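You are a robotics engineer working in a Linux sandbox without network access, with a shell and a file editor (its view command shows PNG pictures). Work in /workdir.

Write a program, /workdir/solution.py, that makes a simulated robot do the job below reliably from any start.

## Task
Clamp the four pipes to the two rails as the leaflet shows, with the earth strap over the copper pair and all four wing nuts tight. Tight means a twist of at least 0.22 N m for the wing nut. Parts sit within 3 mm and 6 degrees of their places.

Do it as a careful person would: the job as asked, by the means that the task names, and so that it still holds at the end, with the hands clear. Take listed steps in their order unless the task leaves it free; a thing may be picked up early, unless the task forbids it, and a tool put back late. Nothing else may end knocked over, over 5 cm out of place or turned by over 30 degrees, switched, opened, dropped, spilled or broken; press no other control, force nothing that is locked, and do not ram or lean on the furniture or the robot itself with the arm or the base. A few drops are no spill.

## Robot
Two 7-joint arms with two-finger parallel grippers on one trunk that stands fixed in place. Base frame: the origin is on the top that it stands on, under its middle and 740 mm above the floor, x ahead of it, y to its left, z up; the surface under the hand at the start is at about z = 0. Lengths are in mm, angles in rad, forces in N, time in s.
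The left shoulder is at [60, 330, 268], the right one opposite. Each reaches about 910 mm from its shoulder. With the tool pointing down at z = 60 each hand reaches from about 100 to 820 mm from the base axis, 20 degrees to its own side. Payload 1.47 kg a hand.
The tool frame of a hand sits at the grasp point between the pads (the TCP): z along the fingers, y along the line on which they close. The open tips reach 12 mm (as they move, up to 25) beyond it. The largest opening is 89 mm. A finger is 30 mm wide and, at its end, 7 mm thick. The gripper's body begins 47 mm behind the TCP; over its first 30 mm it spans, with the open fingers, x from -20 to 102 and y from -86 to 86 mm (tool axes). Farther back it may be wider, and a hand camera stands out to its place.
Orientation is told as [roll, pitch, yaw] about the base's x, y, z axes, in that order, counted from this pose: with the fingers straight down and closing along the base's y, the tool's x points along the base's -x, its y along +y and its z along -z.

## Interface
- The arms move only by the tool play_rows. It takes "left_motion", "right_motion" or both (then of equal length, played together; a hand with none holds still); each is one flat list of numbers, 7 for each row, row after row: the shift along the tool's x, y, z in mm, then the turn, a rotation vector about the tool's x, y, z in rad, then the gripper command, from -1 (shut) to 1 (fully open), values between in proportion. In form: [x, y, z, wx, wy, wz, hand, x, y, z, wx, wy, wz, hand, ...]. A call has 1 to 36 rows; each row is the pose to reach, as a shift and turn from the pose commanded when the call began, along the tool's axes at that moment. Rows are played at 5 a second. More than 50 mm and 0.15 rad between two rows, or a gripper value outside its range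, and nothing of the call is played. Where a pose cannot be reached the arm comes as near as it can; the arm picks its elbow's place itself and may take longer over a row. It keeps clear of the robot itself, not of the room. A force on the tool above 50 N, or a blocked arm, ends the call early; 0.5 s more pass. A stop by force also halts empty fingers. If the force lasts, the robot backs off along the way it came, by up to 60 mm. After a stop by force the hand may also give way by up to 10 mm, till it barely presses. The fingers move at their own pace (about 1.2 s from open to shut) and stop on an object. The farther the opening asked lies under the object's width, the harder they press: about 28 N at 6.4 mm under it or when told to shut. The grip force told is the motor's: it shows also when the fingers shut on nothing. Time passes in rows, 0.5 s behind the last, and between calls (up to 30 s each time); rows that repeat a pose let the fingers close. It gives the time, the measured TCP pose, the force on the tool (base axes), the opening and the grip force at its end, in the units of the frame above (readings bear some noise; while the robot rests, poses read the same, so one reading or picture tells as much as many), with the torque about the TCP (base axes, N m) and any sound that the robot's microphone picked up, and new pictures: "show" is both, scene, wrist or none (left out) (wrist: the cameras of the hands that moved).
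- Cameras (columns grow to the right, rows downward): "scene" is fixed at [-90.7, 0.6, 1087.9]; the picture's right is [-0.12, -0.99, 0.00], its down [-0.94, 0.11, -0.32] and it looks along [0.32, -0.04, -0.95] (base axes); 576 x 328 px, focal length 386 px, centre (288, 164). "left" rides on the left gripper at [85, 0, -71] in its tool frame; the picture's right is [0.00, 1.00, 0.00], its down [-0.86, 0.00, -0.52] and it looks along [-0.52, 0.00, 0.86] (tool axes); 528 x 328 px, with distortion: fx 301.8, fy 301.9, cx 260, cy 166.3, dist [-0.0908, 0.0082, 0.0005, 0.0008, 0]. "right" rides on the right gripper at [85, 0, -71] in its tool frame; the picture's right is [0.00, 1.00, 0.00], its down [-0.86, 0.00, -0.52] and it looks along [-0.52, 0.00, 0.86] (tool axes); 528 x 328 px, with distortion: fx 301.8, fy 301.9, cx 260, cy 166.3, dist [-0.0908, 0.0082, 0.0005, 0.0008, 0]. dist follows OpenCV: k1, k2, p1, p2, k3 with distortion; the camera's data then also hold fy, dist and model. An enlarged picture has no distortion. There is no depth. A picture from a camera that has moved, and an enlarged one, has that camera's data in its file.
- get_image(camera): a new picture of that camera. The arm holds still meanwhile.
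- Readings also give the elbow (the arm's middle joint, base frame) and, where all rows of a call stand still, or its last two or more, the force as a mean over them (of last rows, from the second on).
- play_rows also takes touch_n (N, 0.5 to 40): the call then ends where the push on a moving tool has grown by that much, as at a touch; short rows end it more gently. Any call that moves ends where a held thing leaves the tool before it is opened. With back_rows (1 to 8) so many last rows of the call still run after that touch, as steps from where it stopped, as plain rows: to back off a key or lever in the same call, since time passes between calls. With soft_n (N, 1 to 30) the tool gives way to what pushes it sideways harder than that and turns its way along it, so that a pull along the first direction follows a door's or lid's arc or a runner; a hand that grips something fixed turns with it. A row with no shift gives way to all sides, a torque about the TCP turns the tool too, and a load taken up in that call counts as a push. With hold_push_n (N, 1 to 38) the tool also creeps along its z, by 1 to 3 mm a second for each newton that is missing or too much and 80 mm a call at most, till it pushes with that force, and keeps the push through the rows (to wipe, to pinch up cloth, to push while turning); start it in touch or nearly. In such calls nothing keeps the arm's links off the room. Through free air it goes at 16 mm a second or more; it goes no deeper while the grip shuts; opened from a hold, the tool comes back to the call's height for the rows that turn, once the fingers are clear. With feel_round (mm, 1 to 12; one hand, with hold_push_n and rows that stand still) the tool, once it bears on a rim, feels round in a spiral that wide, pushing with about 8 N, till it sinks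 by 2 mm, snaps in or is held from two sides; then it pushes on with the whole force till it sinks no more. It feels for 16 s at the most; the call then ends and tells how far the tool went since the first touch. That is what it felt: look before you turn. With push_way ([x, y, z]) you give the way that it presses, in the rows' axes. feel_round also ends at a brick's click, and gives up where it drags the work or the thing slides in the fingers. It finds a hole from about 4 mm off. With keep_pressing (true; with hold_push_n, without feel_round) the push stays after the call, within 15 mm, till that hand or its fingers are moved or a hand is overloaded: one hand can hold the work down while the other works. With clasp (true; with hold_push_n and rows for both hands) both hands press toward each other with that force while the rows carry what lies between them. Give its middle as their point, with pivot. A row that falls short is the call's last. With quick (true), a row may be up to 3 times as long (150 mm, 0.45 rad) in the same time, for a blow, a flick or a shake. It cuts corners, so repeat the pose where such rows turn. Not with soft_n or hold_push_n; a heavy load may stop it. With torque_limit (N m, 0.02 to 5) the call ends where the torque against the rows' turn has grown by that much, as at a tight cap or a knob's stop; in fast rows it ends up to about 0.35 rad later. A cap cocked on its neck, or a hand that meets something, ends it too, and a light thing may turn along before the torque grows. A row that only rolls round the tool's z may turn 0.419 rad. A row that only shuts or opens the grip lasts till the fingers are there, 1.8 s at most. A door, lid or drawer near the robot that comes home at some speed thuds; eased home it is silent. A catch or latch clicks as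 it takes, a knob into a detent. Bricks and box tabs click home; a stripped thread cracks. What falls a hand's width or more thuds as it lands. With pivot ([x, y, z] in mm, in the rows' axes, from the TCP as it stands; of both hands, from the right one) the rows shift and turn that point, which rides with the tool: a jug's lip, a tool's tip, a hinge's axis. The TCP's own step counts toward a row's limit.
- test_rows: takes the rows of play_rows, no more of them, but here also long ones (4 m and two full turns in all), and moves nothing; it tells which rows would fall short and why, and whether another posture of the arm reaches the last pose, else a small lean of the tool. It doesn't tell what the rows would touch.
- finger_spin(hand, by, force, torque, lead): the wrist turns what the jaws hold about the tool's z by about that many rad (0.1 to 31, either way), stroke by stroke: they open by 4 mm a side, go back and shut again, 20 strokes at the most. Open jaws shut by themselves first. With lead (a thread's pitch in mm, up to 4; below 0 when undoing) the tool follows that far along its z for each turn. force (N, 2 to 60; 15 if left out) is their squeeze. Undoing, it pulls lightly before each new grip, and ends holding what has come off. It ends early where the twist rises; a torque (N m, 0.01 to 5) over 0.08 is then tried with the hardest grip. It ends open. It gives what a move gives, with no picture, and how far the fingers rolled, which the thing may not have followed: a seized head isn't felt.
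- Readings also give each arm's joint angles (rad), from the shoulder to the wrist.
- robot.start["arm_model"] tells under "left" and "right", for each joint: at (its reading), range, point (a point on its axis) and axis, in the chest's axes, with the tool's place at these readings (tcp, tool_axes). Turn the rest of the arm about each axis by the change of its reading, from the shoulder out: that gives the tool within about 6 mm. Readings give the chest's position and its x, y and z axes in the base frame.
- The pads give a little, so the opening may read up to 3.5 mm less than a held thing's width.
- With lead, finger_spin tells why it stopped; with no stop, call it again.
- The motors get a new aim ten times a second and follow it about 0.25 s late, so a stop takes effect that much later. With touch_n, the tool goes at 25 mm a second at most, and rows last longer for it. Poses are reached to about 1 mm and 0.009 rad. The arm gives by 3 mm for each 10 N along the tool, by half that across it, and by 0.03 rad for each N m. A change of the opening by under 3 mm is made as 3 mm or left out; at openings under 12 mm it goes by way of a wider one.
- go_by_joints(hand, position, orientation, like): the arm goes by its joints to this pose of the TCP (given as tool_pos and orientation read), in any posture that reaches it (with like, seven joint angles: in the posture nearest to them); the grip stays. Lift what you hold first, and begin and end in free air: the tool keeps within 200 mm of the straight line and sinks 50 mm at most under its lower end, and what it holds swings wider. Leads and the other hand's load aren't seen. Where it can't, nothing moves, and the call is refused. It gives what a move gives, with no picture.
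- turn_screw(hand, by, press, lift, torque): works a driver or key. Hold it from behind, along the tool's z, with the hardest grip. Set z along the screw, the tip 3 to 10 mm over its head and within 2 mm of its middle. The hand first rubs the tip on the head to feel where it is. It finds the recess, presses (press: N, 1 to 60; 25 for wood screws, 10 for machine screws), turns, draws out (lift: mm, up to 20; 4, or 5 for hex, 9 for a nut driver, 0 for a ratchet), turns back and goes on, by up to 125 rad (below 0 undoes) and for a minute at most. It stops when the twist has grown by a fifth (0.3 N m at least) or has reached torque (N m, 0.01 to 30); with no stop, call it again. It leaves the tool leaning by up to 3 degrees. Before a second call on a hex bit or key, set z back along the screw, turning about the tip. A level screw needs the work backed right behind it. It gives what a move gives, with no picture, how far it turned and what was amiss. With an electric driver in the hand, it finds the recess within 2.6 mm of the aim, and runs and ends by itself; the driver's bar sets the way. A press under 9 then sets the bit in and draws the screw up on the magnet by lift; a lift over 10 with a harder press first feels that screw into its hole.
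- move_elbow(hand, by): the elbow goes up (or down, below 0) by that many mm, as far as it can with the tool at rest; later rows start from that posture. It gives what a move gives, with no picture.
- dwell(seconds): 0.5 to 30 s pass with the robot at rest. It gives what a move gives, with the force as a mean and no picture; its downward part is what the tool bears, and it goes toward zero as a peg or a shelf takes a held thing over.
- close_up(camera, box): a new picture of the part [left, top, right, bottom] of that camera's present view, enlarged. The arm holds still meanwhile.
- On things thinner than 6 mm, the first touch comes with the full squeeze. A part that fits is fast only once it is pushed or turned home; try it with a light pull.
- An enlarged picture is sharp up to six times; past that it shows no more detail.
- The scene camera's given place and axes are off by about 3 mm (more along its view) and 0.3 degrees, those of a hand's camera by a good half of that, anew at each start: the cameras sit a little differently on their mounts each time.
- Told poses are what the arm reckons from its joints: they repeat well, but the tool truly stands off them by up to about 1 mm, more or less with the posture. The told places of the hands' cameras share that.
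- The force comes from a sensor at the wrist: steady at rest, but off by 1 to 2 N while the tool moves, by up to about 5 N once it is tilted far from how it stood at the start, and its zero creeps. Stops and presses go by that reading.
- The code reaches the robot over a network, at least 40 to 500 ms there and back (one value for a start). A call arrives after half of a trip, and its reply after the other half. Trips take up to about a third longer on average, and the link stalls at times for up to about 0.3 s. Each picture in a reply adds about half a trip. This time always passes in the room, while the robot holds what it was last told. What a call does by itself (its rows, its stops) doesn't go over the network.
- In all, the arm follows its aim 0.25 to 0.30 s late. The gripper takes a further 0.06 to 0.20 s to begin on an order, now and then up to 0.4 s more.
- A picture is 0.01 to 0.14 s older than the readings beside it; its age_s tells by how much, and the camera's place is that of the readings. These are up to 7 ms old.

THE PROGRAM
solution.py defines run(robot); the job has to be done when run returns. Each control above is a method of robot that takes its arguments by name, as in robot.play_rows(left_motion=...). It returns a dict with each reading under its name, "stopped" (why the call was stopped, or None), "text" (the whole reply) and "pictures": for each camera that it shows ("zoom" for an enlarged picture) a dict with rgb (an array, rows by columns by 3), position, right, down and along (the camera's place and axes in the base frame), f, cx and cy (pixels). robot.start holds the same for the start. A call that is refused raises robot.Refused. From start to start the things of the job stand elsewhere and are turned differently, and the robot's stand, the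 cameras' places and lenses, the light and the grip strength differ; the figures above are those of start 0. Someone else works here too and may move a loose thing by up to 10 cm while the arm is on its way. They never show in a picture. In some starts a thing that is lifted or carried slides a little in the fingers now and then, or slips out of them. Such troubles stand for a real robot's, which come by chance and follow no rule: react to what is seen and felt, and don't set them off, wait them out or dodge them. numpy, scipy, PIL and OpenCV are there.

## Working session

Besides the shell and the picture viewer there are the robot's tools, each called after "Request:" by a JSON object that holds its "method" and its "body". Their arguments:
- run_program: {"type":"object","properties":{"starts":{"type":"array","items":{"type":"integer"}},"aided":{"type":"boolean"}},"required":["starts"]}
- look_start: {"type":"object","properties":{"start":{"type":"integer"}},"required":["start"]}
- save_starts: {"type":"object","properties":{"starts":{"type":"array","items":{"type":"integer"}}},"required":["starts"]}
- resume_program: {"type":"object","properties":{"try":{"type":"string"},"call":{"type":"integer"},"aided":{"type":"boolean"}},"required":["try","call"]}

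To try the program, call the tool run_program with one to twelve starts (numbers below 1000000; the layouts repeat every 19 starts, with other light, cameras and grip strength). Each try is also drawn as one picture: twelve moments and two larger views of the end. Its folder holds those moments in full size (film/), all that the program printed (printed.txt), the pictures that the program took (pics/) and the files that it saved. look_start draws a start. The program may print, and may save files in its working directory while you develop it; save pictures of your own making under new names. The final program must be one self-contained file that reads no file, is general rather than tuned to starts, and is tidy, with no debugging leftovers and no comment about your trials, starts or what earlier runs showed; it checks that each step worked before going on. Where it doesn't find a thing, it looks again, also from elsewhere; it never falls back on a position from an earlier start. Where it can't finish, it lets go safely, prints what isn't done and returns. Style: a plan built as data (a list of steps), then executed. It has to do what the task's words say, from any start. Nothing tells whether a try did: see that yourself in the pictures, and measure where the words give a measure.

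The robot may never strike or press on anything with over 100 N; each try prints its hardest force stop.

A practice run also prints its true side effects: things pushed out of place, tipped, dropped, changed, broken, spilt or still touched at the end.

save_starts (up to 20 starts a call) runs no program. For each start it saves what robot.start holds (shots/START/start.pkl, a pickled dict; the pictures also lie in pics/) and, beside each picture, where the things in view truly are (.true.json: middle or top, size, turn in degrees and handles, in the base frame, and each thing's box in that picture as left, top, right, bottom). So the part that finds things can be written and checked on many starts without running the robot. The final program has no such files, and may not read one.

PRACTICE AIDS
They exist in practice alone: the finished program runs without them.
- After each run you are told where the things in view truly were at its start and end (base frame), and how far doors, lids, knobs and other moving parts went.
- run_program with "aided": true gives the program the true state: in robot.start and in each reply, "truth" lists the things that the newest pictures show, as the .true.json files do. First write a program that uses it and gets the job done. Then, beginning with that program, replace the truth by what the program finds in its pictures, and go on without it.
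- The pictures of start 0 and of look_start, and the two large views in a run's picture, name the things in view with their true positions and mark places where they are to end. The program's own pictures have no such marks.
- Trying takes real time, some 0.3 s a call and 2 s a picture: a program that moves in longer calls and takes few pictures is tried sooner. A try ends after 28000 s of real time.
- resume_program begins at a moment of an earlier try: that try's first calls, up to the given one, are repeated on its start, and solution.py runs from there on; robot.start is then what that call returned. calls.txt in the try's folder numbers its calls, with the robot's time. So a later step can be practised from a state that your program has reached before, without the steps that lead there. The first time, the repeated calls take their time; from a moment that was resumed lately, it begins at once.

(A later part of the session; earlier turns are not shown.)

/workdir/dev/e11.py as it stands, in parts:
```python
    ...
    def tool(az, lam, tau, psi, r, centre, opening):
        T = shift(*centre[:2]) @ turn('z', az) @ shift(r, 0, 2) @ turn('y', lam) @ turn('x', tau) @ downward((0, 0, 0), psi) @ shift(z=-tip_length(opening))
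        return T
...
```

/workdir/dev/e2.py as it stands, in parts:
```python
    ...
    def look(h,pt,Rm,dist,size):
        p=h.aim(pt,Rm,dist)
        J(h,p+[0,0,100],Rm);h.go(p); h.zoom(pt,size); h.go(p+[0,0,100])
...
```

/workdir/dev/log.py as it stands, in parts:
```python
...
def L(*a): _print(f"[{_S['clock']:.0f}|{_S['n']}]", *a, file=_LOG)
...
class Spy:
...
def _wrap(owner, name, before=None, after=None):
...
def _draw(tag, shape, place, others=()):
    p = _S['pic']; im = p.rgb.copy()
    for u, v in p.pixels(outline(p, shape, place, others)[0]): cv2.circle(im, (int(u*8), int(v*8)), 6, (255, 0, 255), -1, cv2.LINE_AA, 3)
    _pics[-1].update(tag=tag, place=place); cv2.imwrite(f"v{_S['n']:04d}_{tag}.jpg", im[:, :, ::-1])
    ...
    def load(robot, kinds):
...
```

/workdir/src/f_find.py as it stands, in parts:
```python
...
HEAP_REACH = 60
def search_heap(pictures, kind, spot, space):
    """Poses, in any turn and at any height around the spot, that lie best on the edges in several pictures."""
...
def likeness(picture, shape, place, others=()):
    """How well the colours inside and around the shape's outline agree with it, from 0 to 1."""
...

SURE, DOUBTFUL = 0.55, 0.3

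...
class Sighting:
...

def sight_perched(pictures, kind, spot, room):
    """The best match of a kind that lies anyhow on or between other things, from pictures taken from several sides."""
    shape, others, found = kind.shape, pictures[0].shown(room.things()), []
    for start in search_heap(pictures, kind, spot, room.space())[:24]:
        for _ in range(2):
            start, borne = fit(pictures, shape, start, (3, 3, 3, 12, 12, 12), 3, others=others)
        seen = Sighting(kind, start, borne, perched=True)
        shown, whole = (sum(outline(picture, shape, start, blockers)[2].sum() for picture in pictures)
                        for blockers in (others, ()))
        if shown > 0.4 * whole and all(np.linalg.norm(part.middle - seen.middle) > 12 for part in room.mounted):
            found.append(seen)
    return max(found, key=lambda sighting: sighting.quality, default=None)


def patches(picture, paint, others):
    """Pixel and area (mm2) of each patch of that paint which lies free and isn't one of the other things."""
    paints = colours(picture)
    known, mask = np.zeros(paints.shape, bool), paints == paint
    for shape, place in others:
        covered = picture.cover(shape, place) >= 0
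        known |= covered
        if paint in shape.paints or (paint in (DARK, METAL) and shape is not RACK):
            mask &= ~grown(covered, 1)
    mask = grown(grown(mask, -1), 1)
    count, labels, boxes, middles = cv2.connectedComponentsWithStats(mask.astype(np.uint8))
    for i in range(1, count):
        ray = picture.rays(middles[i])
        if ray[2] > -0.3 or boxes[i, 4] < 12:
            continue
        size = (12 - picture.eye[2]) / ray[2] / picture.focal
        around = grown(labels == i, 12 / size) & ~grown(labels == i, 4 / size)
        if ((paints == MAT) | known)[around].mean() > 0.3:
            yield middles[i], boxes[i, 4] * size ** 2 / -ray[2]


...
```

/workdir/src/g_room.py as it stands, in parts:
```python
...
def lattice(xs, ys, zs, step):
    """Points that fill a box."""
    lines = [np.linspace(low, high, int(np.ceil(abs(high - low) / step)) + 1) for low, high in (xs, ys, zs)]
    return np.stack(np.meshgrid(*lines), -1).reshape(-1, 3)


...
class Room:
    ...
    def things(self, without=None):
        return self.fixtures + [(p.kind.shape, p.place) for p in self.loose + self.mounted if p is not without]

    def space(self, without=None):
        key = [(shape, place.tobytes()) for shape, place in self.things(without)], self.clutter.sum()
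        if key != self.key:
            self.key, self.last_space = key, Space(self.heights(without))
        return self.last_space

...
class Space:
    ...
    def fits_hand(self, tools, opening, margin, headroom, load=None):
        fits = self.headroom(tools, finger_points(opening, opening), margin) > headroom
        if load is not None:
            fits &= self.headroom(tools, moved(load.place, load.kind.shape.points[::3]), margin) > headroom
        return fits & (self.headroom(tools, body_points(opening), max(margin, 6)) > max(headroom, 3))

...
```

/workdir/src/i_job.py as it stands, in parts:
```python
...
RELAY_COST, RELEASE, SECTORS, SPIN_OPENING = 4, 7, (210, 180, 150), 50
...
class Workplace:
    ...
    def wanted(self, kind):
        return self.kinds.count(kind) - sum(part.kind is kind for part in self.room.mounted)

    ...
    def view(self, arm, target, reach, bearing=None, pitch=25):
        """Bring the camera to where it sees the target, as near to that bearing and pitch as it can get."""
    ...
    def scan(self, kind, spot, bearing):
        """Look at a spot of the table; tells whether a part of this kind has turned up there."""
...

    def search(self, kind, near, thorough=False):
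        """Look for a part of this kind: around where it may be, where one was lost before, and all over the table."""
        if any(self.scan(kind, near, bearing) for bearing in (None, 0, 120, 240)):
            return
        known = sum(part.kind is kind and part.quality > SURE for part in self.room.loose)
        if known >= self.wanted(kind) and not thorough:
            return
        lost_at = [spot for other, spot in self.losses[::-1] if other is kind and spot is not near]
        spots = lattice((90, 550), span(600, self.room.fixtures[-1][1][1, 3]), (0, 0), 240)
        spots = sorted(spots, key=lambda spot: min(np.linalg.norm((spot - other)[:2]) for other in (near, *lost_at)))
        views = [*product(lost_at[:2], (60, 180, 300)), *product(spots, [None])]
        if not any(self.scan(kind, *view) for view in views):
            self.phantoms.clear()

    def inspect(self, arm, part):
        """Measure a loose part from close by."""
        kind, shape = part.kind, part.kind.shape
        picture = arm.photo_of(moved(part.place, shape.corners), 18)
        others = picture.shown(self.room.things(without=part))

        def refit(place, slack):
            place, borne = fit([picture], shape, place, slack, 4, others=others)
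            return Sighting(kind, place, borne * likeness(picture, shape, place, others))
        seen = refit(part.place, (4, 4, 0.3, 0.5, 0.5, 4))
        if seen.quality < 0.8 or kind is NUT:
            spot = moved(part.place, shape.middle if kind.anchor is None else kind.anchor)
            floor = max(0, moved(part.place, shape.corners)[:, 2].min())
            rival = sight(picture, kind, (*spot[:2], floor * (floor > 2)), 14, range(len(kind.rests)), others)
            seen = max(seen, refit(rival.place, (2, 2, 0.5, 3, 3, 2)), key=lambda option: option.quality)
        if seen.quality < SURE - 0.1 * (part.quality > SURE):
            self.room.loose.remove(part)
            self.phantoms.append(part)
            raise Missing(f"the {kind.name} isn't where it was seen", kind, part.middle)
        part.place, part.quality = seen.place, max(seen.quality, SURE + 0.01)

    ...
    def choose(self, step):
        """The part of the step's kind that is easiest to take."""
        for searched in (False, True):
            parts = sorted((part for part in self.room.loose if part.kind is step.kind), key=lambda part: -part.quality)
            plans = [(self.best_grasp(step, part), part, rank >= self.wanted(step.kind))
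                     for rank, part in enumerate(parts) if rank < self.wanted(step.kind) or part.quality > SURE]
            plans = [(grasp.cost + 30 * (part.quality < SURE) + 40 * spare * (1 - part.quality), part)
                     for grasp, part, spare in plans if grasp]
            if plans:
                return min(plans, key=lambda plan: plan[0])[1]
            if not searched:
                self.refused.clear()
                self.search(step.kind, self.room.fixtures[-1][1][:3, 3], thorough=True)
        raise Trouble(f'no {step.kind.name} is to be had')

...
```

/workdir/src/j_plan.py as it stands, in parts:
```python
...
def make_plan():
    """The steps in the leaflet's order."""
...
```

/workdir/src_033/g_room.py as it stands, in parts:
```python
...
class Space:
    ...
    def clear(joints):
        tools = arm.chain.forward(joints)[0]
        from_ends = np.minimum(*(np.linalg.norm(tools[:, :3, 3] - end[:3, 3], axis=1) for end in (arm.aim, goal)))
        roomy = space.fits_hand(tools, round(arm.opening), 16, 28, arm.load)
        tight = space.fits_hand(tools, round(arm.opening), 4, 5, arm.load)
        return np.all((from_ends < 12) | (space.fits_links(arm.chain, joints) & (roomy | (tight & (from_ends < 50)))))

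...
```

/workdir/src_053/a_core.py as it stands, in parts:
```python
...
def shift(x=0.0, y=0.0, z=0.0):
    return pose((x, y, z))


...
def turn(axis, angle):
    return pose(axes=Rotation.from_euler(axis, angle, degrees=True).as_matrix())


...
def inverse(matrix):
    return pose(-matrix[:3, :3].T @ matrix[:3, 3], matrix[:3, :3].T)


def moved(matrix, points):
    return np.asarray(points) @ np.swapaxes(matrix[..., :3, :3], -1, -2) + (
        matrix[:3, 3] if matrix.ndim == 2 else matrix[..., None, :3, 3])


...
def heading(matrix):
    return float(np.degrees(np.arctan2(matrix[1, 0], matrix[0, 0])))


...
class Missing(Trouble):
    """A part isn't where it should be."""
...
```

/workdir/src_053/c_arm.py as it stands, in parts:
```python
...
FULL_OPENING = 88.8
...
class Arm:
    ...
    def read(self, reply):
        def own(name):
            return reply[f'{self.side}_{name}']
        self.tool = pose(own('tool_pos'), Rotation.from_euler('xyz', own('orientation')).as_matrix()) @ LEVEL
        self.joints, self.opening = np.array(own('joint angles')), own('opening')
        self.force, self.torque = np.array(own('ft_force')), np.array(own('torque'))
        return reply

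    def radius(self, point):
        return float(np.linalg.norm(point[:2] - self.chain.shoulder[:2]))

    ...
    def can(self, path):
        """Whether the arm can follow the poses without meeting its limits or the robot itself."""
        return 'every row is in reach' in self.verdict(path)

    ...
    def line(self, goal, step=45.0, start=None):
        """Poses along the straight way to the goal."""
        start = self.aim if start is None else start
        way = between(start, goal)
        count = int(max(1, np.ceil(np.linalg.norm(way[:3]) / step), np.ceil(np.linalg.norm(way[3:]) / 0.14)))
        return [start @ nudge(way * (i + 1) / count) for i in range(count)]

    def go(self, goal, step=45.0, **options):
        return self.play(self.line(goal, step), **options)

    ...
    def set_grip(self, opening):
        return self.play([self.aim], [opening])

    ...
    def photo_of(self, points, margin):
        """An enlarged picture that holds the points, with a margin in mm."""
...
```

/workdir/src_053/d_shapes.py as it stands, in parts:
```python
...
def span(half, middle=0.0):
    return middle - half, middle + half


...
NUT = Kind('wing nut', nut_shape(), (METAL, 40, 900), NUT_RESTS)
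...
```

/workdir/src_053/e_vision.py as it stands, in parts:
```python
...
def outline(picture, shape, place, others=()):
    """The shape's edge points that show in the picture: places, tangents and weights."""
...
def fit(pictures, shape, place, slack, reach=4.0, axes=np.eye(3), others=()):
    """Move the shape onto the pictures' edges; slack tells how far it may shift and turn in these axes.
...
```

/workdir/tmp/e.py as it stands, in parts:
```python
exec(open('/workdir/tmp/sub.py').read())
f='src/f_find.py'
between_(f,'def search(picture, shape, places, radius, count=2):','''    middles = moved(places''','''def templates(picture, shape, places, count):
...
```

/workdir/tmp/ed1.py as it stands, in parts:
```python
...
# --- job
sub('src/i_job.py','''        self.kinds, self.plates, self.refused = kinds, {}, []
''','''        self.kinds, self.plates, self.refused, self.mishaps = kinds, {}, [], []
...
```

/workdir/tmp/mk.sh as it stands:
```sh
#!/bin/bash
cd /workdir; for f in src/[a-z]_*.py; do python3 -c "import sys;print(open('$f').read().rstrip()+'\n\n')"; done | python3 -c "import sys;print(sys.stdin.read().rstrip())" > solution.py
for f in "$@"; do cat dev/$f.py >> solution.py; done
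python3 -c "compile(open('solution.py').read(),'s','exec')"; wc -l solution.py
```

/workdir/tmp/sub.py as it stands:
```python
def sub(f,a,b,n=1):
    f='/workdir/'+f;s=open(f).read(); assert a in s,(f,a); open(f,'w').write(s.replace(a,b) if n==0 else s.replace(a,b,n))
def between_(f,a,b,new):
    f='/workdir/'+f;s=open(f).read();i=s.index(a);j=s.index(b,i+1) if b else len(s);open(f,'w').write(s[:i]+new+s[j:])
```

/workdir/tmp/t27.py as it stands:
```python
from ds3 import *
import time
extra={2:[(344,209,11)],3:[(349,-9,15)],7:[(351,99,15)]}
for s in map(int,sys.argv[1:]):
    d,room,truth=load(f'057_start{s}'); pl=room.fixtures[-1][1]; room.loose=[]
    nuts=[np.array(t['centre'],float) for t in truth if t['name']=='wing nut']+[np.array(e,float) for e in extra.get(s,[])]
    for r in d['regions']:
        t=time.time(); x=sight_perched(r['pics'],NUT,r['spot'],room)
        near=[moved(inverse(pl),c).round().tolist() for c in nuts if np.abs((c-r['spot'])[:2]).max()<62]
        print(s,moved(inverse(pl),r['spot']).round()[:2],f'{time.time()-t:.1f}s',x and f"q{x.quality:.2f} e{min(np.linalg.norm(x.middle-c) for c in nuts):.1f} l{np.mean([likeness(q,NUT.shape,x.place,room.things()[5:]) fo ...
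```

View /workdir/tmp/a.png

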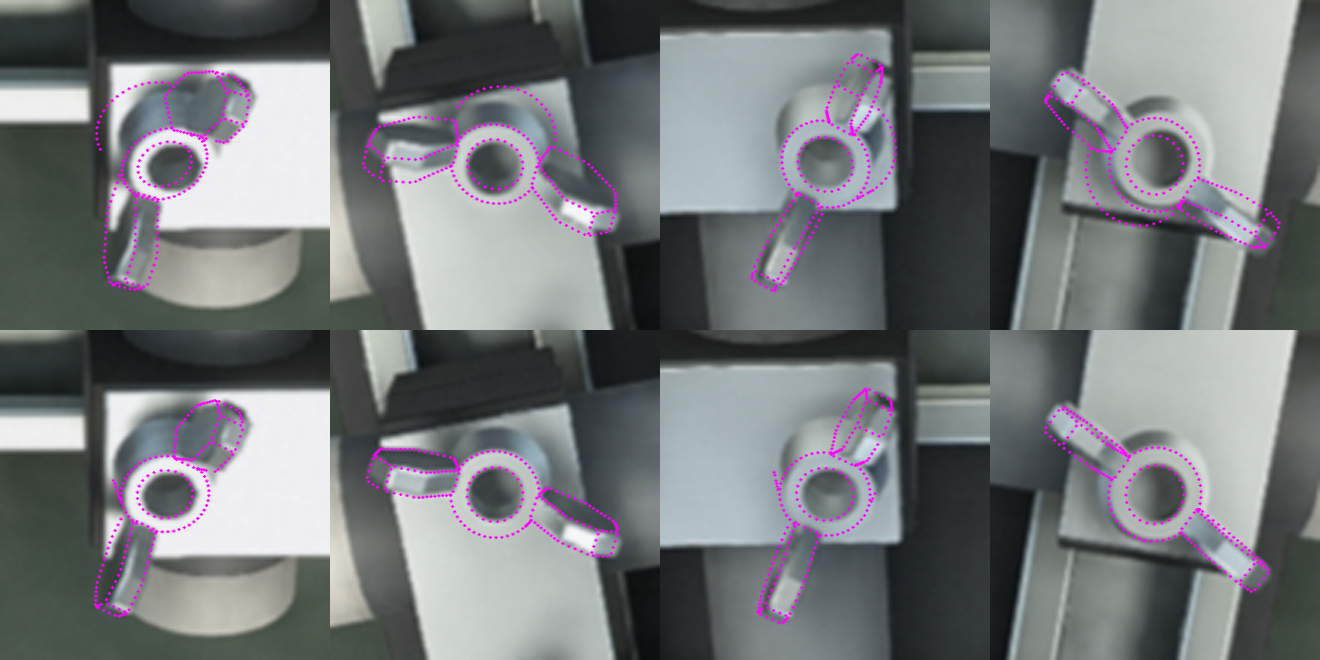

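```bash
cd /workdir; cat > tmp/ed.py <<'E'
exec(open('/workdir/tmp/sub.py').read())
f='src/f_find.py'
between_(f,'def sight_perched(','def patches(picture','''def sight_perched(pictures, kind, spot, room):
    """The best match of a kind that lies anyhow on or between other things, from pictures taken from several sides."""
    shape, others = kind.shape, pictures[0].shown(room.things())

    def refit(place):
        for _ in range(2):
            place, borne = fit(pictures, shape, place, (3, 3, 3, 12, 12, 12), 3, others=others)
        shown, whole = (sum(outline(picture, shape, place, blockers)[2].sum() for picture in pictures)
                        for blockers in (others, ()))
        apart = all(np.linalg.norm(part.middle - moved(place, shape.middle)) > 12 for part in room.mounted + room.loose)
        return Sighting(kind, place, borne * (apart and shown > 0.4 * whole), perched=True)
    starts = search_heap(pictures, kind, spot, room.space())[:16] or [shift(*spot)]
    best = max(map(refit, starts), key=lambda sighting: sighting.quality)
    tipped = [best.place @ shift(*shape.middle) @ turn(axis, angle / shape.radius) @ shift(*-shape.middle)
              for axis, angle in product('xyz', (-450, 450))]
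    return max([best, *map(refit, tipped)], key=lambda sighting: sighting.quality)


''')
f='src/i_job.py'
between_(f,'    def search(self, kind','    def inspect(','''    def rummage(self, kind, spot):
        """Look from four sides at a stretch of the plate; tells whether a part of this kind has turned up there."""
        room, plate = self.room, self.room.fixtures[-1][1]
        spot, pictures = np.array([*spot[:2], 40]), []
        room.loose = [part for part in room.loose if part.quality > SURE or np.linalg.norm(part.middle - spot) > 150]
        for arm in sorted(self.arms, key=lambda arm: abs(arm.radius(spot) - 400)):
            for bearing, pitch in ((0, 0), (90, 15), (180, 0), (270, 15)) * (len(pictures) < 3 and not arm.load):
                if arm.grip < SPIN_OPENING:
                    arm.set_grip(FULL_OPENING)
                if self.view(arm, spot, 300, heading(plate) + bearing, pitch):
                    pictures.append(arm.photo_of(spot[None], HEAP_REACH + kind.shape.radius))
        seen = sight_perched(pictures, kind, spot, room) if len(pictures) > 1 else None
        if seen is None or seen.quality < PERCHED_SURE:
            return False
        room.loose.append(seen)
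        return True

    def search(self, kind, near, thorough=False):
        """Look for a part of this kind: around where it may be, where one was lost before, and all over the table."""
        plate = self.room.fixtures[-1][1]
        if any(self.scan(kind, near, bearing) for bearing in (None, 0, 120, 240)):
            return
        known = sum(part.kind is kind and part.quality > SURE for part in self.room.loose)
        if known >= self.wanted(kind) and not thorough:
            return
        lost_at = [spot for other, spot in self.losses[::-1] if other is kind and spot is not near]
        spots = lattice((90, 550), span(600, plate[1, 3]), (0, 0), 240)
        looks = [*((self.scan, spot, None) for spot in spots),
                 *((self.rummage, moved(plate, (x, y, 0))) for x, y in product((-55, 55), (-115, 0, 115)))]
        looks.sort(key=lambda look: min(np.linalg.norm((look[1] - other)[:2]) for other in (near, *lost_at)))
        looks[:0] = product([self.scan], lost_at[:2], (60, 180, 300))
        if not any(look(kind, *where) for look, *where in looks):
            self.phantoms.clear()

''')
sub(f,'''            return Sighting(kind, place, borne * likeness(picture, shape, place, others))
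        seen = refit(part.place, (4, 4, 0.3, 0.5, 0.5, 4))
        if seen.quality < 0.8 or kind is NUT:''','''            return Sighting(kind, place, borne * (1 if part.perched else likeness(picture, shape, place, others)))
        seen = refit(part.place, (4, 4, 0.3, 0.5, 0.5, 4))
        if not part.perched and (seen.quality < 0.8 or kind is NUT):''')
sub(f,"plans = [(grasp.cost + 30 * (part.quality < SURE) + 40 * spare * (1 - part.quality), part)",
 "plans = [(grasp.cost + 30 * (part.quality < SURE) + 40 * spare * (1 - part.quality) - 50 * part.perched, part)")
sub('src/f_find.py',"SURE, DOUBTFUL = 0.55, 0.3","SURE, DOUBTFUL, PERCHED_SURE = 0.55, 0.3, 0.63")
E
python3 tmp/ed.py; cd tmp;  python3 t27.py 2 3 5 > o1 2>&1 & python3 t27.py 7 8 18 > o2 2>&1; wait; cat o1 o2 | awk '{print $1,$(NF>0?2:1),$3,$4,$5,$6,$7,$8}' | paste - - 
```

```text
2 [ -55. -115.] 4.9s q0.55 e160.1 l0.92	2 [-55. 0.] 5.0s q0.86 e1.1 l0.90 [[3.0,
2 [-55. 115.] 5.9s q0.82 e1.5 l0.88 [[-38.0,	2 [ 55. -115.] 5.0s q0.57 e105.8 l0.97
2 [55. 0.] 5.0s q0.82 e0.8 l0.92 [[3.0,	2 [ 55. 115.] 4.6s q0.47 e110.2 l0.81
3 [ -55. -115.] 4.8s q0.83 e0.8 l0.95	3 [-55. -0.] 5.0s q0.46 e9.8 l0.79 []
3 [-55. 115.] 4.7s q0.53 e148.4 l0.95 []	3 [ 55. -115.] 4.5s q0.55 e86.3 l0.95
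3 [55. 0.] 4.8s q0.83 e1.2 l0.91 [[17.0,	3 [ 55. 115.] 4.8s q0.83 e0.8 l0.91
5 [ -55. -115.] 4.5s q0.53 e66.4 l0.85	5 [-55. 0.] 4.8s q0.68 e1.5 l0.97 [[-63.0,
5 [-55. 115.] 4.8s q0.54 e99.1 l0.82 []	5 [ 55. -115.] 5.0s q0.55 e124.0 l0.92
5 [55. 0.] 5.1s q0.86 e1.0 l0.75 [[28.0,	5 [ 55. 115.] 4.8s q0.52 e95.6 l0.85
7 [ -55. -115.] 5.0s q0.51 e98.1 l0.84	7 [-55. 0.] 5.1s q0.47 e2.4 l0.50 [[-10.0,
7 [-55. 115.] 5.6s q0.59 e95.7 l0.95 []	7 [ 55. -115.] 5.1s q0.53 e71.9 l0.90
7 [55. 0.] 5.1s q0.83 e1.4 l0.89 [[11.0,	7 [ 55. 115.] 4.4s q0.51 e123.3 l0.92
8 [ -55. -115.] 4.2s q0.52 e112.4 l0.87	8 [-55. 0.] 4.4s q0.51 e12.2 l0.83 [[-18.0,
8 [-55. 115.] 4.8s q0.47 e87.8 l0.91 []	8 [ 55. -115.] 4.6s q0.52 e52.4 l0.96
8 [55. 0.] 4.8s q0.76 e0.7 l0.97 [[15.0,	8 [ 55. 115.] 4.7s q0.55 e123.0 l0.97
18 [ -55. -115.] 4.3s q0.86 e1.2 l0.99	18 [-55. -0.] 4.8s q0.83 e0.8 l0.98 [[-17.0,
18 [-55. 115.] 4.9s q0.57 e118.4 l0.98 []	18 [ 55. -115.] 5.1s q0.80 e48.3 l0.97
18 [55. 0.] 5.1s q0.85 e48.1 l0.99 []	18 [ 55. 115.] 5.0s q0.55 e131.2 l0.92
```

```bash
cd /workdir; cat > dev/e19.py <<'E'
# lets go of a few loads over the plate, to practise the recovery
import random
_hover=hover; _todo={}
def hover(place,arm,step,height,back=0):
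    if not _todo:
        rnd=_todo['rnd']=random.Random(str(arm.robot.start['left_joint angles'])+str(arm.robot.start['pictures']['scene']['position']))
        names=[s.name for s in make_plan() if s.fetch]
        for lo,hi in GROUPS: _todo[rnd.choice(names[lo:hi])]=1
        L('PRINT drops',[k for k in _todo if k!='rnd'])
    seat=_hover(place,arm,step,height,back)
    if _todo.pop(step.name,0):
        rnd=_todo['rnd']
        for _ in range(9):
            t=shift(rnd.uniform(-45,45),rnd.uniform(-45,45),rnd.uniform(0,40))@arm.aim@turn('z',rnd.uniform(-40,40))
            if place.room.space().fits_hand(t,round(arm.opening),6,6,arm.load) and arm.can(arm.line(t)): arm.go(t); break
        kind,arm.load=arm.load.kind,None; arm.set_grip(min(88,arm.opening+25)); arm.set_grip(0)
        L('PRINT DROPPED',kind.name,moved(inverse(place.room.fixtures[-1][1]),arm.tool[:3,3]))
        raise Missing('dropped',kind,arm.tool[:3,3])
    return seat
GROUPS=[(0,4),(4,8),(8,13),(13,17)]
E
cat >> dev/log.py <<'E'
def _sp(r, b, pictures, kind, spot, room):
    L('  perched', kind.name, 'at', moved(inverse(room.fixtures[-1][1]), spot)[:2], len(pictures), 'views:', moved(inverse(room.fixtures[-1][1]), r.middle), r.place[2,:3], f'q{r.quality:.2f}'); _draw('perch', kind.shape, r.place)
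_wrap(globals(), 'sight_perched', after=_sp)
E
tmp/mk.sh log e19; cat tmp/rep.py
```

```text
2493 solution.py
import sys,glob,re,collections
for d in sorted(glob.glob(f'/workdir/runs/{sys.argv[1]}_*')):
    try: t=open(d+'/log.txt').read().split('\n')
    except: print(d,'no log');continue
    done=sum('PRINT done' in l for l in t)
    print('==',d.split('/')[-1],'done',done,t[-2][:40],'picks',sum('PICK' in l for l in t),'noway',sum('NO WAY' in l for l in t),'search',sum('SEARCH' in l for l in t),'feel',sum('feel_round' in l for l in t))
    c=collections.OrderedDict()
    for l in t:
        if 'PRINT' in l and 'PRINT done' not in l and 'PRINT not done' not in l:
            k,m=l.split(' PRINT ',1); c.setdefault(m[:120],[]).append(k)
    for m,k in c.items(): print('  ',k[0],m,f'x{len(k)}' if len(k)>1 else '')
```

Request:
{"method": "run_program", "body": {"starts": [41,43,45,46]}}

```text
start 41: the program ran to its end; ended at 1399 s after 808 calls; force stops 0; side effects: none; picture: runs/058_start41/film.png
truly, at the start (base frame, mm): small clamp saddle middle [361.0, -427.0, 11.0], turned -91.0 degrees; hot copper pipe middle [340.0, 203.0, 17.0], turned -90.0 degrees; small clamp saddle middle [178.0, -170.0, 11.0], turned -100.0 degrees; small clamp top middle [474.0, -243.0, 11.0], turned -82.0 degrees; cold copper pipe middle [340.0, 253.0, 17.0], turned -90.0 degrees; large clamp saddle middle [208.0, -319.0, 14.0], turned 15.0 degrees; large clamp top middle [543.0, -322.0, 13.0], turned -77.0 degrees; waste pipe middle [340.0, 308.0, 22.0], turned -90.0 degrees; large clamp saddle middle [179.0, -456.0, 14.0], turned 165.0 degrees; large clamp top middle [439.0, -400.0, 13.0], turned 132.0 degrees; waste pipe middle [340.0, 369.0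, 22.0], turned -90.0 degrees; wing nut middle [309.0, 151.0, 7.0], turned -65.0 degrees; wing nut middle [444.0, 159.0, 7.0], turned 16.0 degrees; wing nut middle [473.0, -126.0, 7.0], turned 43.0 degrees; leaflet middle [635.0, -10.0, 133.0], turned -82.0 degrees; lock bolt middle [278.0, -714.0, 32.0], turned -90.0 degrees
truly, at the end (base frame, mm): small clamp saddle middle [275.0, 53.0, 32.0], turned 90.0 degrees; hot copper pipe middle [302.0, 203.0, 17.0], turned -90.0 degrees; small clamp saddle middle [405.0, 51.0, 32.0], turned -90.0 degrees; small clamp top middle [474.0, -243.0, 11.0], turned -82.0 degrees; cold copper pipe middle [340.0, 253.0, 17.0], turned -90.0 degrees; large clamp saddle middle [404.0, -65.0, 35.0], turned 90.0 degrees; large clamp top middle [543.0, -322.0, 13.0], turned -77.0 degrees; waste pipe middle [340.0, 308.0, 22.0], turned -90.0 degrees; large clamp saddle middle [276.0, -66.0, 35.0], turned 90.0 degrees; large clamp top middle [439.0, -400.0, 13.0], turned 132.0 degrees; waste pipe middle [340.0, 369.0, 22.0], turned -90.0 degrees; earth strap middle [72.0, 144.0, 10.0], turned -104.0 degrees; wing nut middle [554.0, -454.0, 11.0], turned 120.0 degrees; wing nut middle [445.0, 159.0, 7.0], turned 16.0 degrees; wing nut middle [519.0, 259.0, 11.0], turned 0.0 degrees; wing nut middle [360.0, -257.0, 11.0], turned 180.0 degrees
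stopped: gave up after 20 attempts
end 1398.8 803

start 43: the program ran to its end; ended at 7074 s after 3337 calls; force stops 0; side effects: none; picture: runs/058_start43/film.png
truly, at the start (base frame, mm): small clamp saddle middle [94.0, 88.0, 11.0], turned 179.0 degrees; small clamp top middle [143.0, -33.0, 11.0], turned -49.0 degrees; hot copper pipe middle [340.0, 303.0, 17.0], turned -90.0 degrees; small clamp saddle middle [238.0, -129.0, 11.0], turned -36.0 degrees; small clamp top middle [614.0, -203.0, 11.0], turned -65.0 degrees; cold copper pipe middle [340.0, 353.0, 17.0], turned -90.0 degrees; large clamp saddle middle [103.0, -153.0, 14.0], turned -60.0 degrees; large clamp top middle [380.0, -107.0, 13.0], turned 170.0 degrees; waste pipe middle [340.0, 408.0, 22.0], turned -90.0 degrees; large clamp saddle middle [251.0, -381.0, 14.0], turned -97.0 degrees; large clamp top middle [407.0, -324.0, 13.0], turned 108.0 degrees; waste pipe middle [340.0, 469.0, 22.0], turned -90.0 degrees; earth strap middle [150.0, 248.0, 10.0], turned -4.0 degrees; wing nut middle [35.0, 176.0, 7.0], turned -54.0 degrees; wing nut middle [135.0, 175.0, 7.0], turned 30.0 degrees; wing nut middle [447.0, 4.0, 7.0], turned -2.0 degrees
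truly, at the end (base frame, mm): small clamp top middle [275.0, 151.0, 54.0], turned -90.0 degrees; hot copper pipe middle [339.0, 172.0, 43.0], turned -90.0 degrees; small clamp top middle [405.0, 152.0, 54.0], turned -90.0 degrees; cold copper pipe middle [340.0, 130.0, 43.0], turned -90.0 degrees; large clamp saddle middle [405.0, 33.0, 35.0], turned -90.0 degrees; large clamp top middle [275.0, 33.0, 61.0], turned 90.0 degrees; waste pipe middle [339.0, 7.0, 48.0], turned -90.0 degrees; large clamp saddle middle [275.0, 33.0, 35.0], turned -90.0 degrees; large clamp top middle [405.0, 33.0, 61.0], turned 90.0 degrees; waste pipe middle [340.0, 59.0, 48.0], turned -90.0 degrees; earth strap middle [342.0, 81.0, 25.0], turned 58.0 degrees; wing nut middle [35.0, 176.0, 7.0], turned -54.0 degrees; wing nut middle [136.0, 175.0, 7.0], turned 30.0 degrees; wing nut middle [521.0, 448.0, 6.0], turned 16.0 degrees; connector channel middle [170.0, -885.0, 12.0], turned -92.0 degrees; short splice rail middle [265.0, -800.0, 23.0], turned -93.0 degrees
stopped: gave up after 20 attempts
end 7073.5 3337

start 45: the program ran to its end; ended at 6535 s after 2726 calls; force stops 0; side effects: none; picture: runs/058_start45/film.png
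truly, at the start (base frame, mm): small clamp saddle middle [112.0, -30.0, 11.0], turned 10.0 degrees; small clamp top middle [394.0, -168.0, 11.0], turned 168.0 degrees; hot copper pipe middle [340.0, 303.0, 17.0], turned -90.0 degrees; small clamp saddle middle [523.0, -280.0, 11.0], turned -125.0 degrees; small clamp top middle [440.0, -98.0, 11.0], turned -151.0 degrees; cold copper pipe middle [340.0, 353.0, 17.0], turned -90.0 degrees; large clamp saddle middle [232.0, -318.0, 14.0], turned -91.0 degrees; large clamp top middle [297.0, -244.0, 13.0], turned 99.0 degrees; waste pipe middle [340.0, 408.0, 22.0], turned -90.0 degrees; large clamp saddle middle [149.0, -141.0, 14.0], turned 99.0 degrees; large clamp top middle [404.0, -266.0, 13.0], turned 23.0 degrees; waste pipe middle [340.0, 469.0, 22.0], turned -90.0 degrees; earth strap middle [171.0, 489.0, 10.0], turned 73.0 degrees; wing nut middle [166.0, 364.0, 7.0], turned 126.0 degrees; wing nut middle [290.0, -111.0, 7.0], turned 130.0 degrees; wing nut middle [129.0, 39.0, 7.0], turned 33.0 degrees
truly, at the end (base frame, mm): small clamp saddle middle [275.0, 153.0, 32.0], turned 90.0 degrees; small clamp top middle [394.0, -168.0, 11.0], turned 168.0 degrees; hot copper pipe middle [340.0, 303.0, 17.0], turned -90.0 degrees; small clamp saddle middle [405.0, 153.0, 32.0], turned 90.0 degrees; small clamp top middle [440.0, -98.0, 11.0], turned -151.0 degrees; cold copper pipe middle [340.0, 353.0, 17.0], turned -90.0 degrees; large clamp saddle middle [276.0, 33.0, 35.0], turned -90.0 degrees; large clamp top middle [297.0, -244.0, 13.0], turned 99.0 degrees; waste pipe middle [340.0, 408.0, 22.0], turned -90.0 degrees; large clamp saddle middle [98.0, 25.0, 19.0], turned -172.0 degrees; large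 clamp top middle [404.0, -266.0, 13.0], turned 23.0 degrees; waste pipe middle [340.0, 469.0, 22.0], turned -90.0 degrees; earth strap middle [171.0, 489.0, 10.0], turned 73.0 degrees; wing nut middle [290.0, -111.0, 7.0], turned 130.0 degrees; wing nut middle [128.0, 41.0, 7.0], turned 34.0 degrees; wing nut middle [195.0, 185.0, 7.0], turned 63.0 degrees
stopped: gave up after 20 attempts
end 6534.6 2726

start 46: the program ran to its end; ended at 1811 s after 899 calls; force stops 0; side effects: none; picture: runs/058_start46/film.png
truly, at the start (base frame, mm): small clamp saddle middle [196.0, -202.0, 11.0], turned -94.0 degrees; small clamp top middle [281.0, -536.0, 11.0], turned 137.0 degrees; hot copper pipe middle [340.0, 103.0, 17.0], turned -90.0 degrees; small clamp saddle middle [421.0, -578.0, 11.0], turned 156.0 degrees; small clamp top middle [450.0, -301.0, 11.0], turned -29.0 degrees; cold copper pipe middle [340.0, 153.0, 17.0], turned -90.0 degrees; large clamp saddle middle [220.0, -391.0, 14.0], turned 154.0 degrees; large clamp top middle [327.0, -359.0, 13.0], turned -75.0 degrees; waste pipe middle [340.0, 208.0, 22.0], turned -90.0 degrees; large clamp saddle middle [582.0, -450.0, 14.0], turned 40.0 degrees; large clamp top middle [415.0, -409.0, 13.0], turned -99.0 degrees; waste pipe middle [340.0, 269.0, 22.0], turned -90.0 degrees; earth strap middle [124.0, 112.0, 10.0], turned 136.0 degrees; wing nut middle [42.0, -230.0, 7.0], turned -128.0 degrees; wing nut middle [153.0, -74.0, 7.0], turned -42.0 degrees; wing nut middle [86.0, -76.0, 7.0], turned -148.0 degrees
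truly, at the end (base frame, mm): small clamp saddle middle [274.0, -48.0, 32.0], turned -90.0 degrees; small clamp top middle [281.0, -536.0, 11.0], turned 137.0 degrees; hot copper pipe middle [315.0, -185.0, 15.0], turned 176.0 degrees; small clamp saddle middle [406.0, -47.0, 32.0], turned 90.0 degrees; small clamp top middle [450.0, -301.0, 11.0], turned -29.0 degrees; cold copper pipe middle [340.0, 153.0, 17.0], turned -90.0 degrees; large clamp saddle middle [405.0, -165.0, 35.0], turned 90.0 degrees; large clamp top middle [327.0, -359.0, 13.0], turned -75.0 degrees; waste pipe middle [340.0, 208.0, 22.0], turned -90.0 degrees; large clamp saddle middle [275.0, -165.0, 35.0], turned 90.0 degrees; large clamp top middle [415.0, -409.0, 13.0], turned -99.0 degrees; waste pipe middle [340.0, 269.0, 22.0], turned -90.0 degrees; earth strap middle [124.0, 112.0, 10.0], turned 136.0 degrees; wing nut middle [42.0, -230.0, 7.0], turned -128.0 degrees; wing nut middle [153.0, -74.0, 7.0], turned -42.0 degrees; wing nut middle [86.0, -76.0, 7.0], turned -148.0 degrees
stopped: gave up after 20 attempts
end 1811.2 886
```

```bash
cd /workdir; python3 tmp/rep.py 058; for s in 41 46; do grep -nE 'DROPPED|perched|SEARCH|found|PICK|PUSH|inspect' runs/058_start$s/log.txt | sed -n '/DROPPED/,$p' | tail -22 | cut -c1-190; done
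```

```text
== 058_start41 done 5 [1399|803] END cpu 158.696220433 picks 9 noway 0 search 24 feel 0
   [112|70] drops ['large saddle on the far rail', 'hot pipe in the left grooves', 'small top on the near rail', 'wing nut on the ne 
   [237|177] DROPPED large saddle [ 55.9 -35.4 181.6] 
   [237|177] large saddle on the far rail: dropped 
   [294|206] large saddle on the far rail: the large saddle slipped out of the fingers 
   [1394|802] stopped: gave up after 20 attempts 
== 058_start43 done 13 [7074|3337] END cpu 1040.613285866 picks 20 noway 0 search 23 feel 4
   [112|69] drops ['large saddle on the near rail', 'cold pipe in the right grooves', 'earth strap over the copper pair', 'wing nut  
   [198|140] DROPPED large saddle [-51.8 -29.8 188.2] 
   [198|140] large saddle on the near rail: dropped 
   [555|363] DROPPED cold pipe [ 32.5  66.9 163.4] 
   [555|363] cold pipe in the right grooves: dropped 
   [586|388] cold pipe in the right grooves: the cold pipe doesn't sit right 
   [877|626] DROPPED earth strap [ 33.8  39.4 168.4] 
   [877|626] earth strap over the copper pair: dropped 
   [1126|732] earth strap over the copper pair: no earth strap is to be had x19
   [7070|3336] stopped: gave up after 20 attempts 
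== 058_start45 done 3 [6535|2726] END cpu 1281.353261737 picks 4 noway 0 search 25 feel 0
   [121|72] drops ['large saddle on the near rail', 'cold pipe in the right grooves', 'small top on the near rail', 'wing nut on the 
   [220|151] DROPPED large saddle [-98.5 -34.5 194.4] 
   [220|151] large saddle on the near rail: dropped 
   [591|327] large saddle on the far rail: the large saddle isn't where it was seen x5
   [1494|699] large saddle on the far rail: no large saddle is to be had x15
   [6528|2725] stopped: gave up after 20 attempts 
== 058_start46 done 5 [1811|886] END cpu 221.296767453 picks 7 noway 0 search 23 feel 1
   [133|69] drops ['small saddle on the near rail', 'hot pipe in the left grooves', 'large top on the near rail', 'wing nut on the n 
   [145|78] DROPPED small saddle [-37.4  60.7 154.5] 
   [145|78] small saddle on the near rail: dropped 
   [227|124] small saddle on the far rail: no hand gets at the small saddle 
   [969|486] hot pipe in the left grooves: no hot pipe is to be had 
   [1175|573] DROPPED hot pipe [ 13.6  74.5 168. ] 
   [1175|573] hot pipe in the left grooves: dropped 
   [1356|662] hot pipe in the left grooves: no hand gets at the hot pipe 
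   [1806|884] stopped: gave up after 20 attempts 
220:[1200|702] found [303. 205.] q0.58 u1.0
222:[1217|710] inspect hot pipe [300.3 203.3  16.9] moved [-3.  -1.6 -0.2] q0.91 up1.00 
223:[1220|712] PUSH hot pipe right [300.3 203.3  16.9] [204.9 146.3  27.3] b121 l0 by [38.6 23.1  0. ] cost 28.3
226:[1227|716] SEARCH hot pipe [327.6 219.6  16.9] {}
227:[1239|722] found [303. 202.] q0.81 u1.0
228:[1244|725] inspect hot pipe [303.5 202.4  17.1] moved [-0.  -0.1  0.1] q0.84 up1.00 
230:[1260|734] inspect hot pipe [301.2 203.6  17.3] moved [-2.3  1.2  0.2] q0.84 up1.00 
231:[1264|736] PUSH hot pipe right [301.2 203.6  17.3] [204.9 147.5  30.5] b120 l0 by [38.9 22.6  0. ] cost 28.3
234:[1271|740] SEARCH hot pipe [328.3 219.4  17.3] {}
235:[1282|745] found [304. 205.] q0.56 u1.0
237:[1300|753] inspect hot pipe [300.4 203.5  16.9] moved [-3.4 -1.1 -0.2] q0.89 up1.00 
238:[1303|755] PUSH hot pipe right [300.4 203.5  16.9] [205.  146.6  27.6] b121 l0 by [38.6 23.   0. ] cost 28.3
241:[1311|759] SEARCH hot pipe [327.2 219.5  16.9] {}
242:[1321|764] found [304. 205.] q0.61 u1.0
244:[1337|772] inspect hot pipe [300.3 203.4  16.6] moved [-3.7 -1.3 -0.5] q0.92 up1.00 
245:[1340|774] PUSH hot pipe right [300.3 203.4  16.6] [204.9 146.7  27.9] b121 l0 by [38.7 23.   0. ] cost 28.3
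248:[1349|778] SEARCH hot pipe [327.3 219.4  16.6] {}
249:[1359|783] found [304. 205.] q0.59 u1.0
251:[1374|791] inspect hot pipe [300.6 203.5  16.9] moved [-3.1 -1.2 -0.2] q0.92 up1.00 
252:[1377|793] PUSH hot pipe right [300.6 203.5  16.9] [205.2 146.5  27.5] b121 l0 by [38.6 23.1  0. ] cost 28.3
255:[1385|797] SEARCH hot pipe [327.7 219.7  16.9] {}
256:[1394|802] found [304. 204.] q0.65 u1.0
202:[1672|807] found [ 266. -108.] q0.72 u1.0; [ 415. -172.] q0.68 u1.0; [ 315. -187.] q0.64 u1.0
203:[1680|811] inspect hot pipe [ 316.4 -188.3   16.6] moved [ 1.1 -0.9 -0.4] q0.82 up1.00 
204:[1684|813] PUSH hot pipe right [ 316.4 -188.3   16.6] [ 281.1 -301.6   33.6] b-19 l15 by [14.4 42.6  0. ] cost 32.8
207:[1692|817] SEARCH hot pipe [ 326.6 -158.3   16.6] {}
208:[1694|819] found [ 266. -108.] q0.72 u1.0; [ 415. -172.] q0.68 u1.0; [ 320. -187.] q0.81 u1.0
209:[1700|823] inspect hot pipe [ 319.8 -189.7   16.8] moved [-0.6 -2.8 -0.1] q0.66 up1.00 
210:[1706|827] inspect hot pipe [ 320.5 -186.5   16.6] moved [ 0.7  3.2 -0.3] q0.82 up1.00 
211:[1711|831] inspect hot pipe [ 319.7 -189.5   16.4] moved [-0.8 -3.  -0.1] q0.65 up1.00 
212:[1716|835] inspect hot pipe [ 320.2 -186.5   16.3] moved [ 0.5  3.  -0.2] q0.83 up1.00 
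213:[1720|837] PUSH hot pipe right [ 320.2 -186.5   16.3] [ 349.5 -301.3   29.2] b14 l0 by [-11.1  43.6   0. ] cost 31.3
216:[1728|841] SEARCH hot pipe [ 312.4 -155.7   16.3] {}
217:[1730|843] found [ 266. -108.] q0.72 u1.0; [ 415. -172.] q0.68 u1.0; [ 316. -186.] q0.72 u1.0
218:[1738|847] inspect hot pipe [ 317.2 -187.    16.5] moved [ 1.  -1.5 -0.5] q0.81 up1.00 
219:[1741|849] PUSH hot pipe right [ 317.2 -187.    16.5] [ 280.6 -303.6   34.2] b-14 l21 by [14.  42.8  0. ] cost 33.5
222:[1750|853] SEARCH hot pipe [ 327.1 -156.8   16.5] {}
223:[1752|855] found [ 266. -108.] q0.72 u1.0; [ 415. -172.] q0.68 u1.0; [ 319. -185.] q0.56 u1.0
224:[1760|859] inspect hot pipe [ 320.2 -185.    16.7] moved [ 0.8  0.  -0.3] q0.81 up1.00 
225:[1776|868] inspect hot pipe [ 319.1 -182.8   16.2] moved [-1.   2.2 -0.5] q0.56 up1.00 
226:[1791|876] inspect hot pipe [ 319.9 -185.    16. ] moved [ 0.8 -2.1 -0.2] q0.81 up1.00 
227:[1795|878] PUSH hot pipe right [ 319.9 -185.    16. ] [ 348.  -300.2   30. ] b14 l0 by [-10.7  43.7   0. ] cost 31.3
230:[1803|882] SEARCH hot pipe [ 312.4 -154.2   16. ] {}
231:[1806|884] found [ 266. -108.] q0.72 u1.0; [ 415. -172.] q0.68 u1.0; [ 313. -184.] q0.57 u1.0
```

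```bash
cd /workdir; grep -E 'survey|PRINT|perched|SEARCH|found|PICK|PUSH|inspect|SET' runs/058_start41/log.txt | head -75 | cut -c1-420 | awk 'NR==1 || NR>12'
```

```text
[93|57] survey cold pipe [341. 253.] 0.91; earth strap [ 73. 145.] 0.95; hot pipe [341. 203.] 0.84; large saddle [ 176. -454.] 0.98; large saddle [ 210. -319.] 0.97; large top [ 441. -401.] 0.89; large top [ 545. -322.] 0.85; small saddle [ 358. -425.] 0.98; small saddle [ 179. -171.] 0.85; small top [106. -32.] 0.90; small top [ 475. -244.] 0.86; waste pipe [342. 368.] 0.98; waste pipe [341. 307.] 0.95; wing nut [44
[224|166] PICK large saddle right w 30.0 [ 228.6 -312.6   34.7] b15 l20 cost 5.3 direct
[237|177] PRINT DROPPED large saddle [ 55.9 -35.4 181.6]
[237|177] PRINT large saddle on the far rail: dropped
[237|177] SEARCH large saddle [396.3 -46.9 181.7] {}
[275|194]   perched large saddle at [55. -0.] 4 views: [-10.5 -26.9  16.9] [0. 0. 1.] q0.90
[275|194] found [330. -38.] q0.90 u1.0
[287|198] inspect large saddle [329.8 -38.   17. ] moved [-0.1  0.2 -0. ] q0.96 up1.00 
[288|200] PICK large saddle right w 30.0 [332.9 -22.3  39.6] b79 l0 cost 3.5 direct
[294|206] PRINT large saddle on the far rail: the large saddle slipped out of the fingers
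[294|206] SEARCH large saddle [332.8 -22.8  85.5] {}
[350|229]   perched large saddle at [55. -0.] 4 views: [59.7 55.9 21.2] [0.2 0.2 1. ] q0.54
[380|241]   perched large saddle at [-55.  -0.] 4 views: [-19.5 -26.4  16.5] [-0.  0.  1.] q0.90
[380|241] found [321. -38.] q0.90 u1.0
[391|245] inspect large saddle [320.7 -37.7  16.9] moved [-0.2 -0.   0.3] q0.89 up1.00 
[392|247] PUSH large saddle left [320.7 -37.7  16.9] [316.   29.5  29. ] b9 l0 by [  30.9 -192.5    0. ] cost 19.3
[407|252] SEARCH large saddle [ 342.3 -172.    16.9] {}
[422|260] found [ 348. -223.] q0.97 u1.0
[426|264] inspect large saddle [ 347.9 -222.6   13.4] moved [-0.4  0.6 -0.1] q0.94 up1.00 
[428|266] PICK large saddle right w 30.0 [ 347.9 -222.6   35.6] b94 l0 cost 1.3 direct
[453|289] PRINT done: large saddle on the far rail
[470|298] inspect wing nut [199.1 -78.3   6.8] moved [-1.1  0.6  0. ] q0.78 up-0.18 
[472|300] PICK wing nut left w 39 [192.1 -83.6  24.7] b-143 l0 cost 6.1 relay
[493|315] SET DOWN [519.9 249.6  10.6]
[510|325] inspect wing nut [ 472.6 -125.9    6.8] moved [-0.2 -0.8  0. ] q0.85 up-0.18 
[512|327] PICK wing nut right w 39 [ 478.5 -132.4   24.7] b-47 l0 cost 6.2 relay
[532|340] SET DOWN [ 359.4 -249.8   10.5]
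[548|351] inspect wing nut [309.8 149.8   6.6] moved [ 0.3 -1.  -0.2] q0.77 up-0.19 
[551|353] PUSH wing nut left [309.8 149.8   6.6] [345.9 148.3  29.8] b89 l21 by [-124.6   10.2    0. ] cost 18.0
[563|357] SEARCH wing nut [223.1 156.9   6.6] {}
[565|359] found [446. 158.] q0.95 u-0.2; [520. 250.] q0.90 u1.0; [ 359. -250.] q0.90 u1.0; [200. 142.] q0.81 u-0.2
[579|367] inspect wing nut [199.1 142.    6.4] moved [-0.9  0.4 -0.3] q0.93 up-0.45 
[581|369] PICK wing nut right w 39 [188.6 140.3  27.1] b-170 l10 cost 11.4 relay
[610|387] SET DOWN [ 560.1 -450.2   10.6]
[610|387] PRINT done: room beside the plate
[628|399] inspect hot pipe [341.3 201.8  17.7] moved [ 2.7 -0.9  0.6] q0.81 up1.00 
[631|401] PUSH hot pipe left [341.3 201.8  17.7] [460.5 202.6  31.7] b-90 l0 by [-45.   -0.3   0. ] cost 29.2
[638|405] SEARCH hot pipe [310.1 201.5  17.7] {}
[640|407] found [302. 202.] q0.88 u1.0
[647|411] inspect hot pipe [303.2 202.3  17.2] moved [ 0.8 -0.   0. ] q0.86 up1.00 
[665|420] inspect hot pipe [300.9 203.3  17. ] moved [-2.3  1.1 -0.2] q0.89 up1.00 
[668|422] PUSH hot pipe right [300.9 203.3  17. ] [204.8 147.9  30.3] b120 l0 by [39.  22.5  0. ] cost 28.3
[676|426] SEARCH hot pipe [328.3 219.1  17. ] {}
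[686|431] found [304. 204.] q0.58 u1.0
[704|439] inspect hot pipe [300.9 203.   17. ] moved [-2.6 -0.9 -0.1] q0.89 up1.00 
[706|441] PUSH hot pipe right [300.9 203.   17. ] [204.9 147.3  30.7] b120 l0 by [38.9 22.6  0. ] cost 28.3
[714|445] SEARCH hot pipe [328.3 218.8  17. ] {}
[727|451] found [303. 203.] q0.81 u1.0
[731|454] inspect hot pipe [303.5 202.   17. ] moved [ 0.1 -0.6  0. ] q0.85 up1.00 
[747|463] inspect hot pipe [300.9 203.4  17. ] moved [-2.6  1.4 -0. ] q0.86 up1.00 
[750|465] PUSH hot pipe right [300.9 203.4  17. ] [204.5 147.6  30.8] b120 l0 by [39.  22.5  0. ] cost 28.3
[758|469] SEARCH hot pipe [328.2 219.2  17. ] {}
[768|474] found [303. 205.] q0.65 u1.0
[784|482] inspect hot pipe [300.9 203.5  17.1] moved [-2.5 -1.  -0. ] q0.85 up1.00 
[786|484] PUSH hot pipe right [300.9 203.5  17.1] [204.9 147.7  30.5] b120 l0 by [38.9 22.6  0. ] cost 28.3
[794|488] SEARCH hot pipe [328.5 219.6  17.1] {}
[804|494] found [303. 202.] q0.88 u1.0
[809|497] inspect hot pipe [303.6 202.4  17.2] moved [ 0.6 -0.1  0.1] q0.83 up1.00 
[826|506] inspect hot pipe [301.3 204.   17.3] moved [-2.2  1.7  0.1] q0.85 up1.00 
[830|508] PUSH hot pipe right [301.3 204.   17.3] [205.1 148.1  30.8] b120 l0 by [38.9 22.6  0. ] cost 28.3
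[838|512] SEARCH hot pipe [329.1 220.2  17.3] {}
[848|518] found [302. 202.] q0.87 u1.0
[854|521] inspect hot pipe [303.4 202.2  17.2] moved [ 1.8 -0.2  0. ] q0.85 up1.00 
[868|530] inspect hot pipe [301.1 203.7  17.2] moved [-2.4  1.5  0. ] q0.86 up1.00 
```

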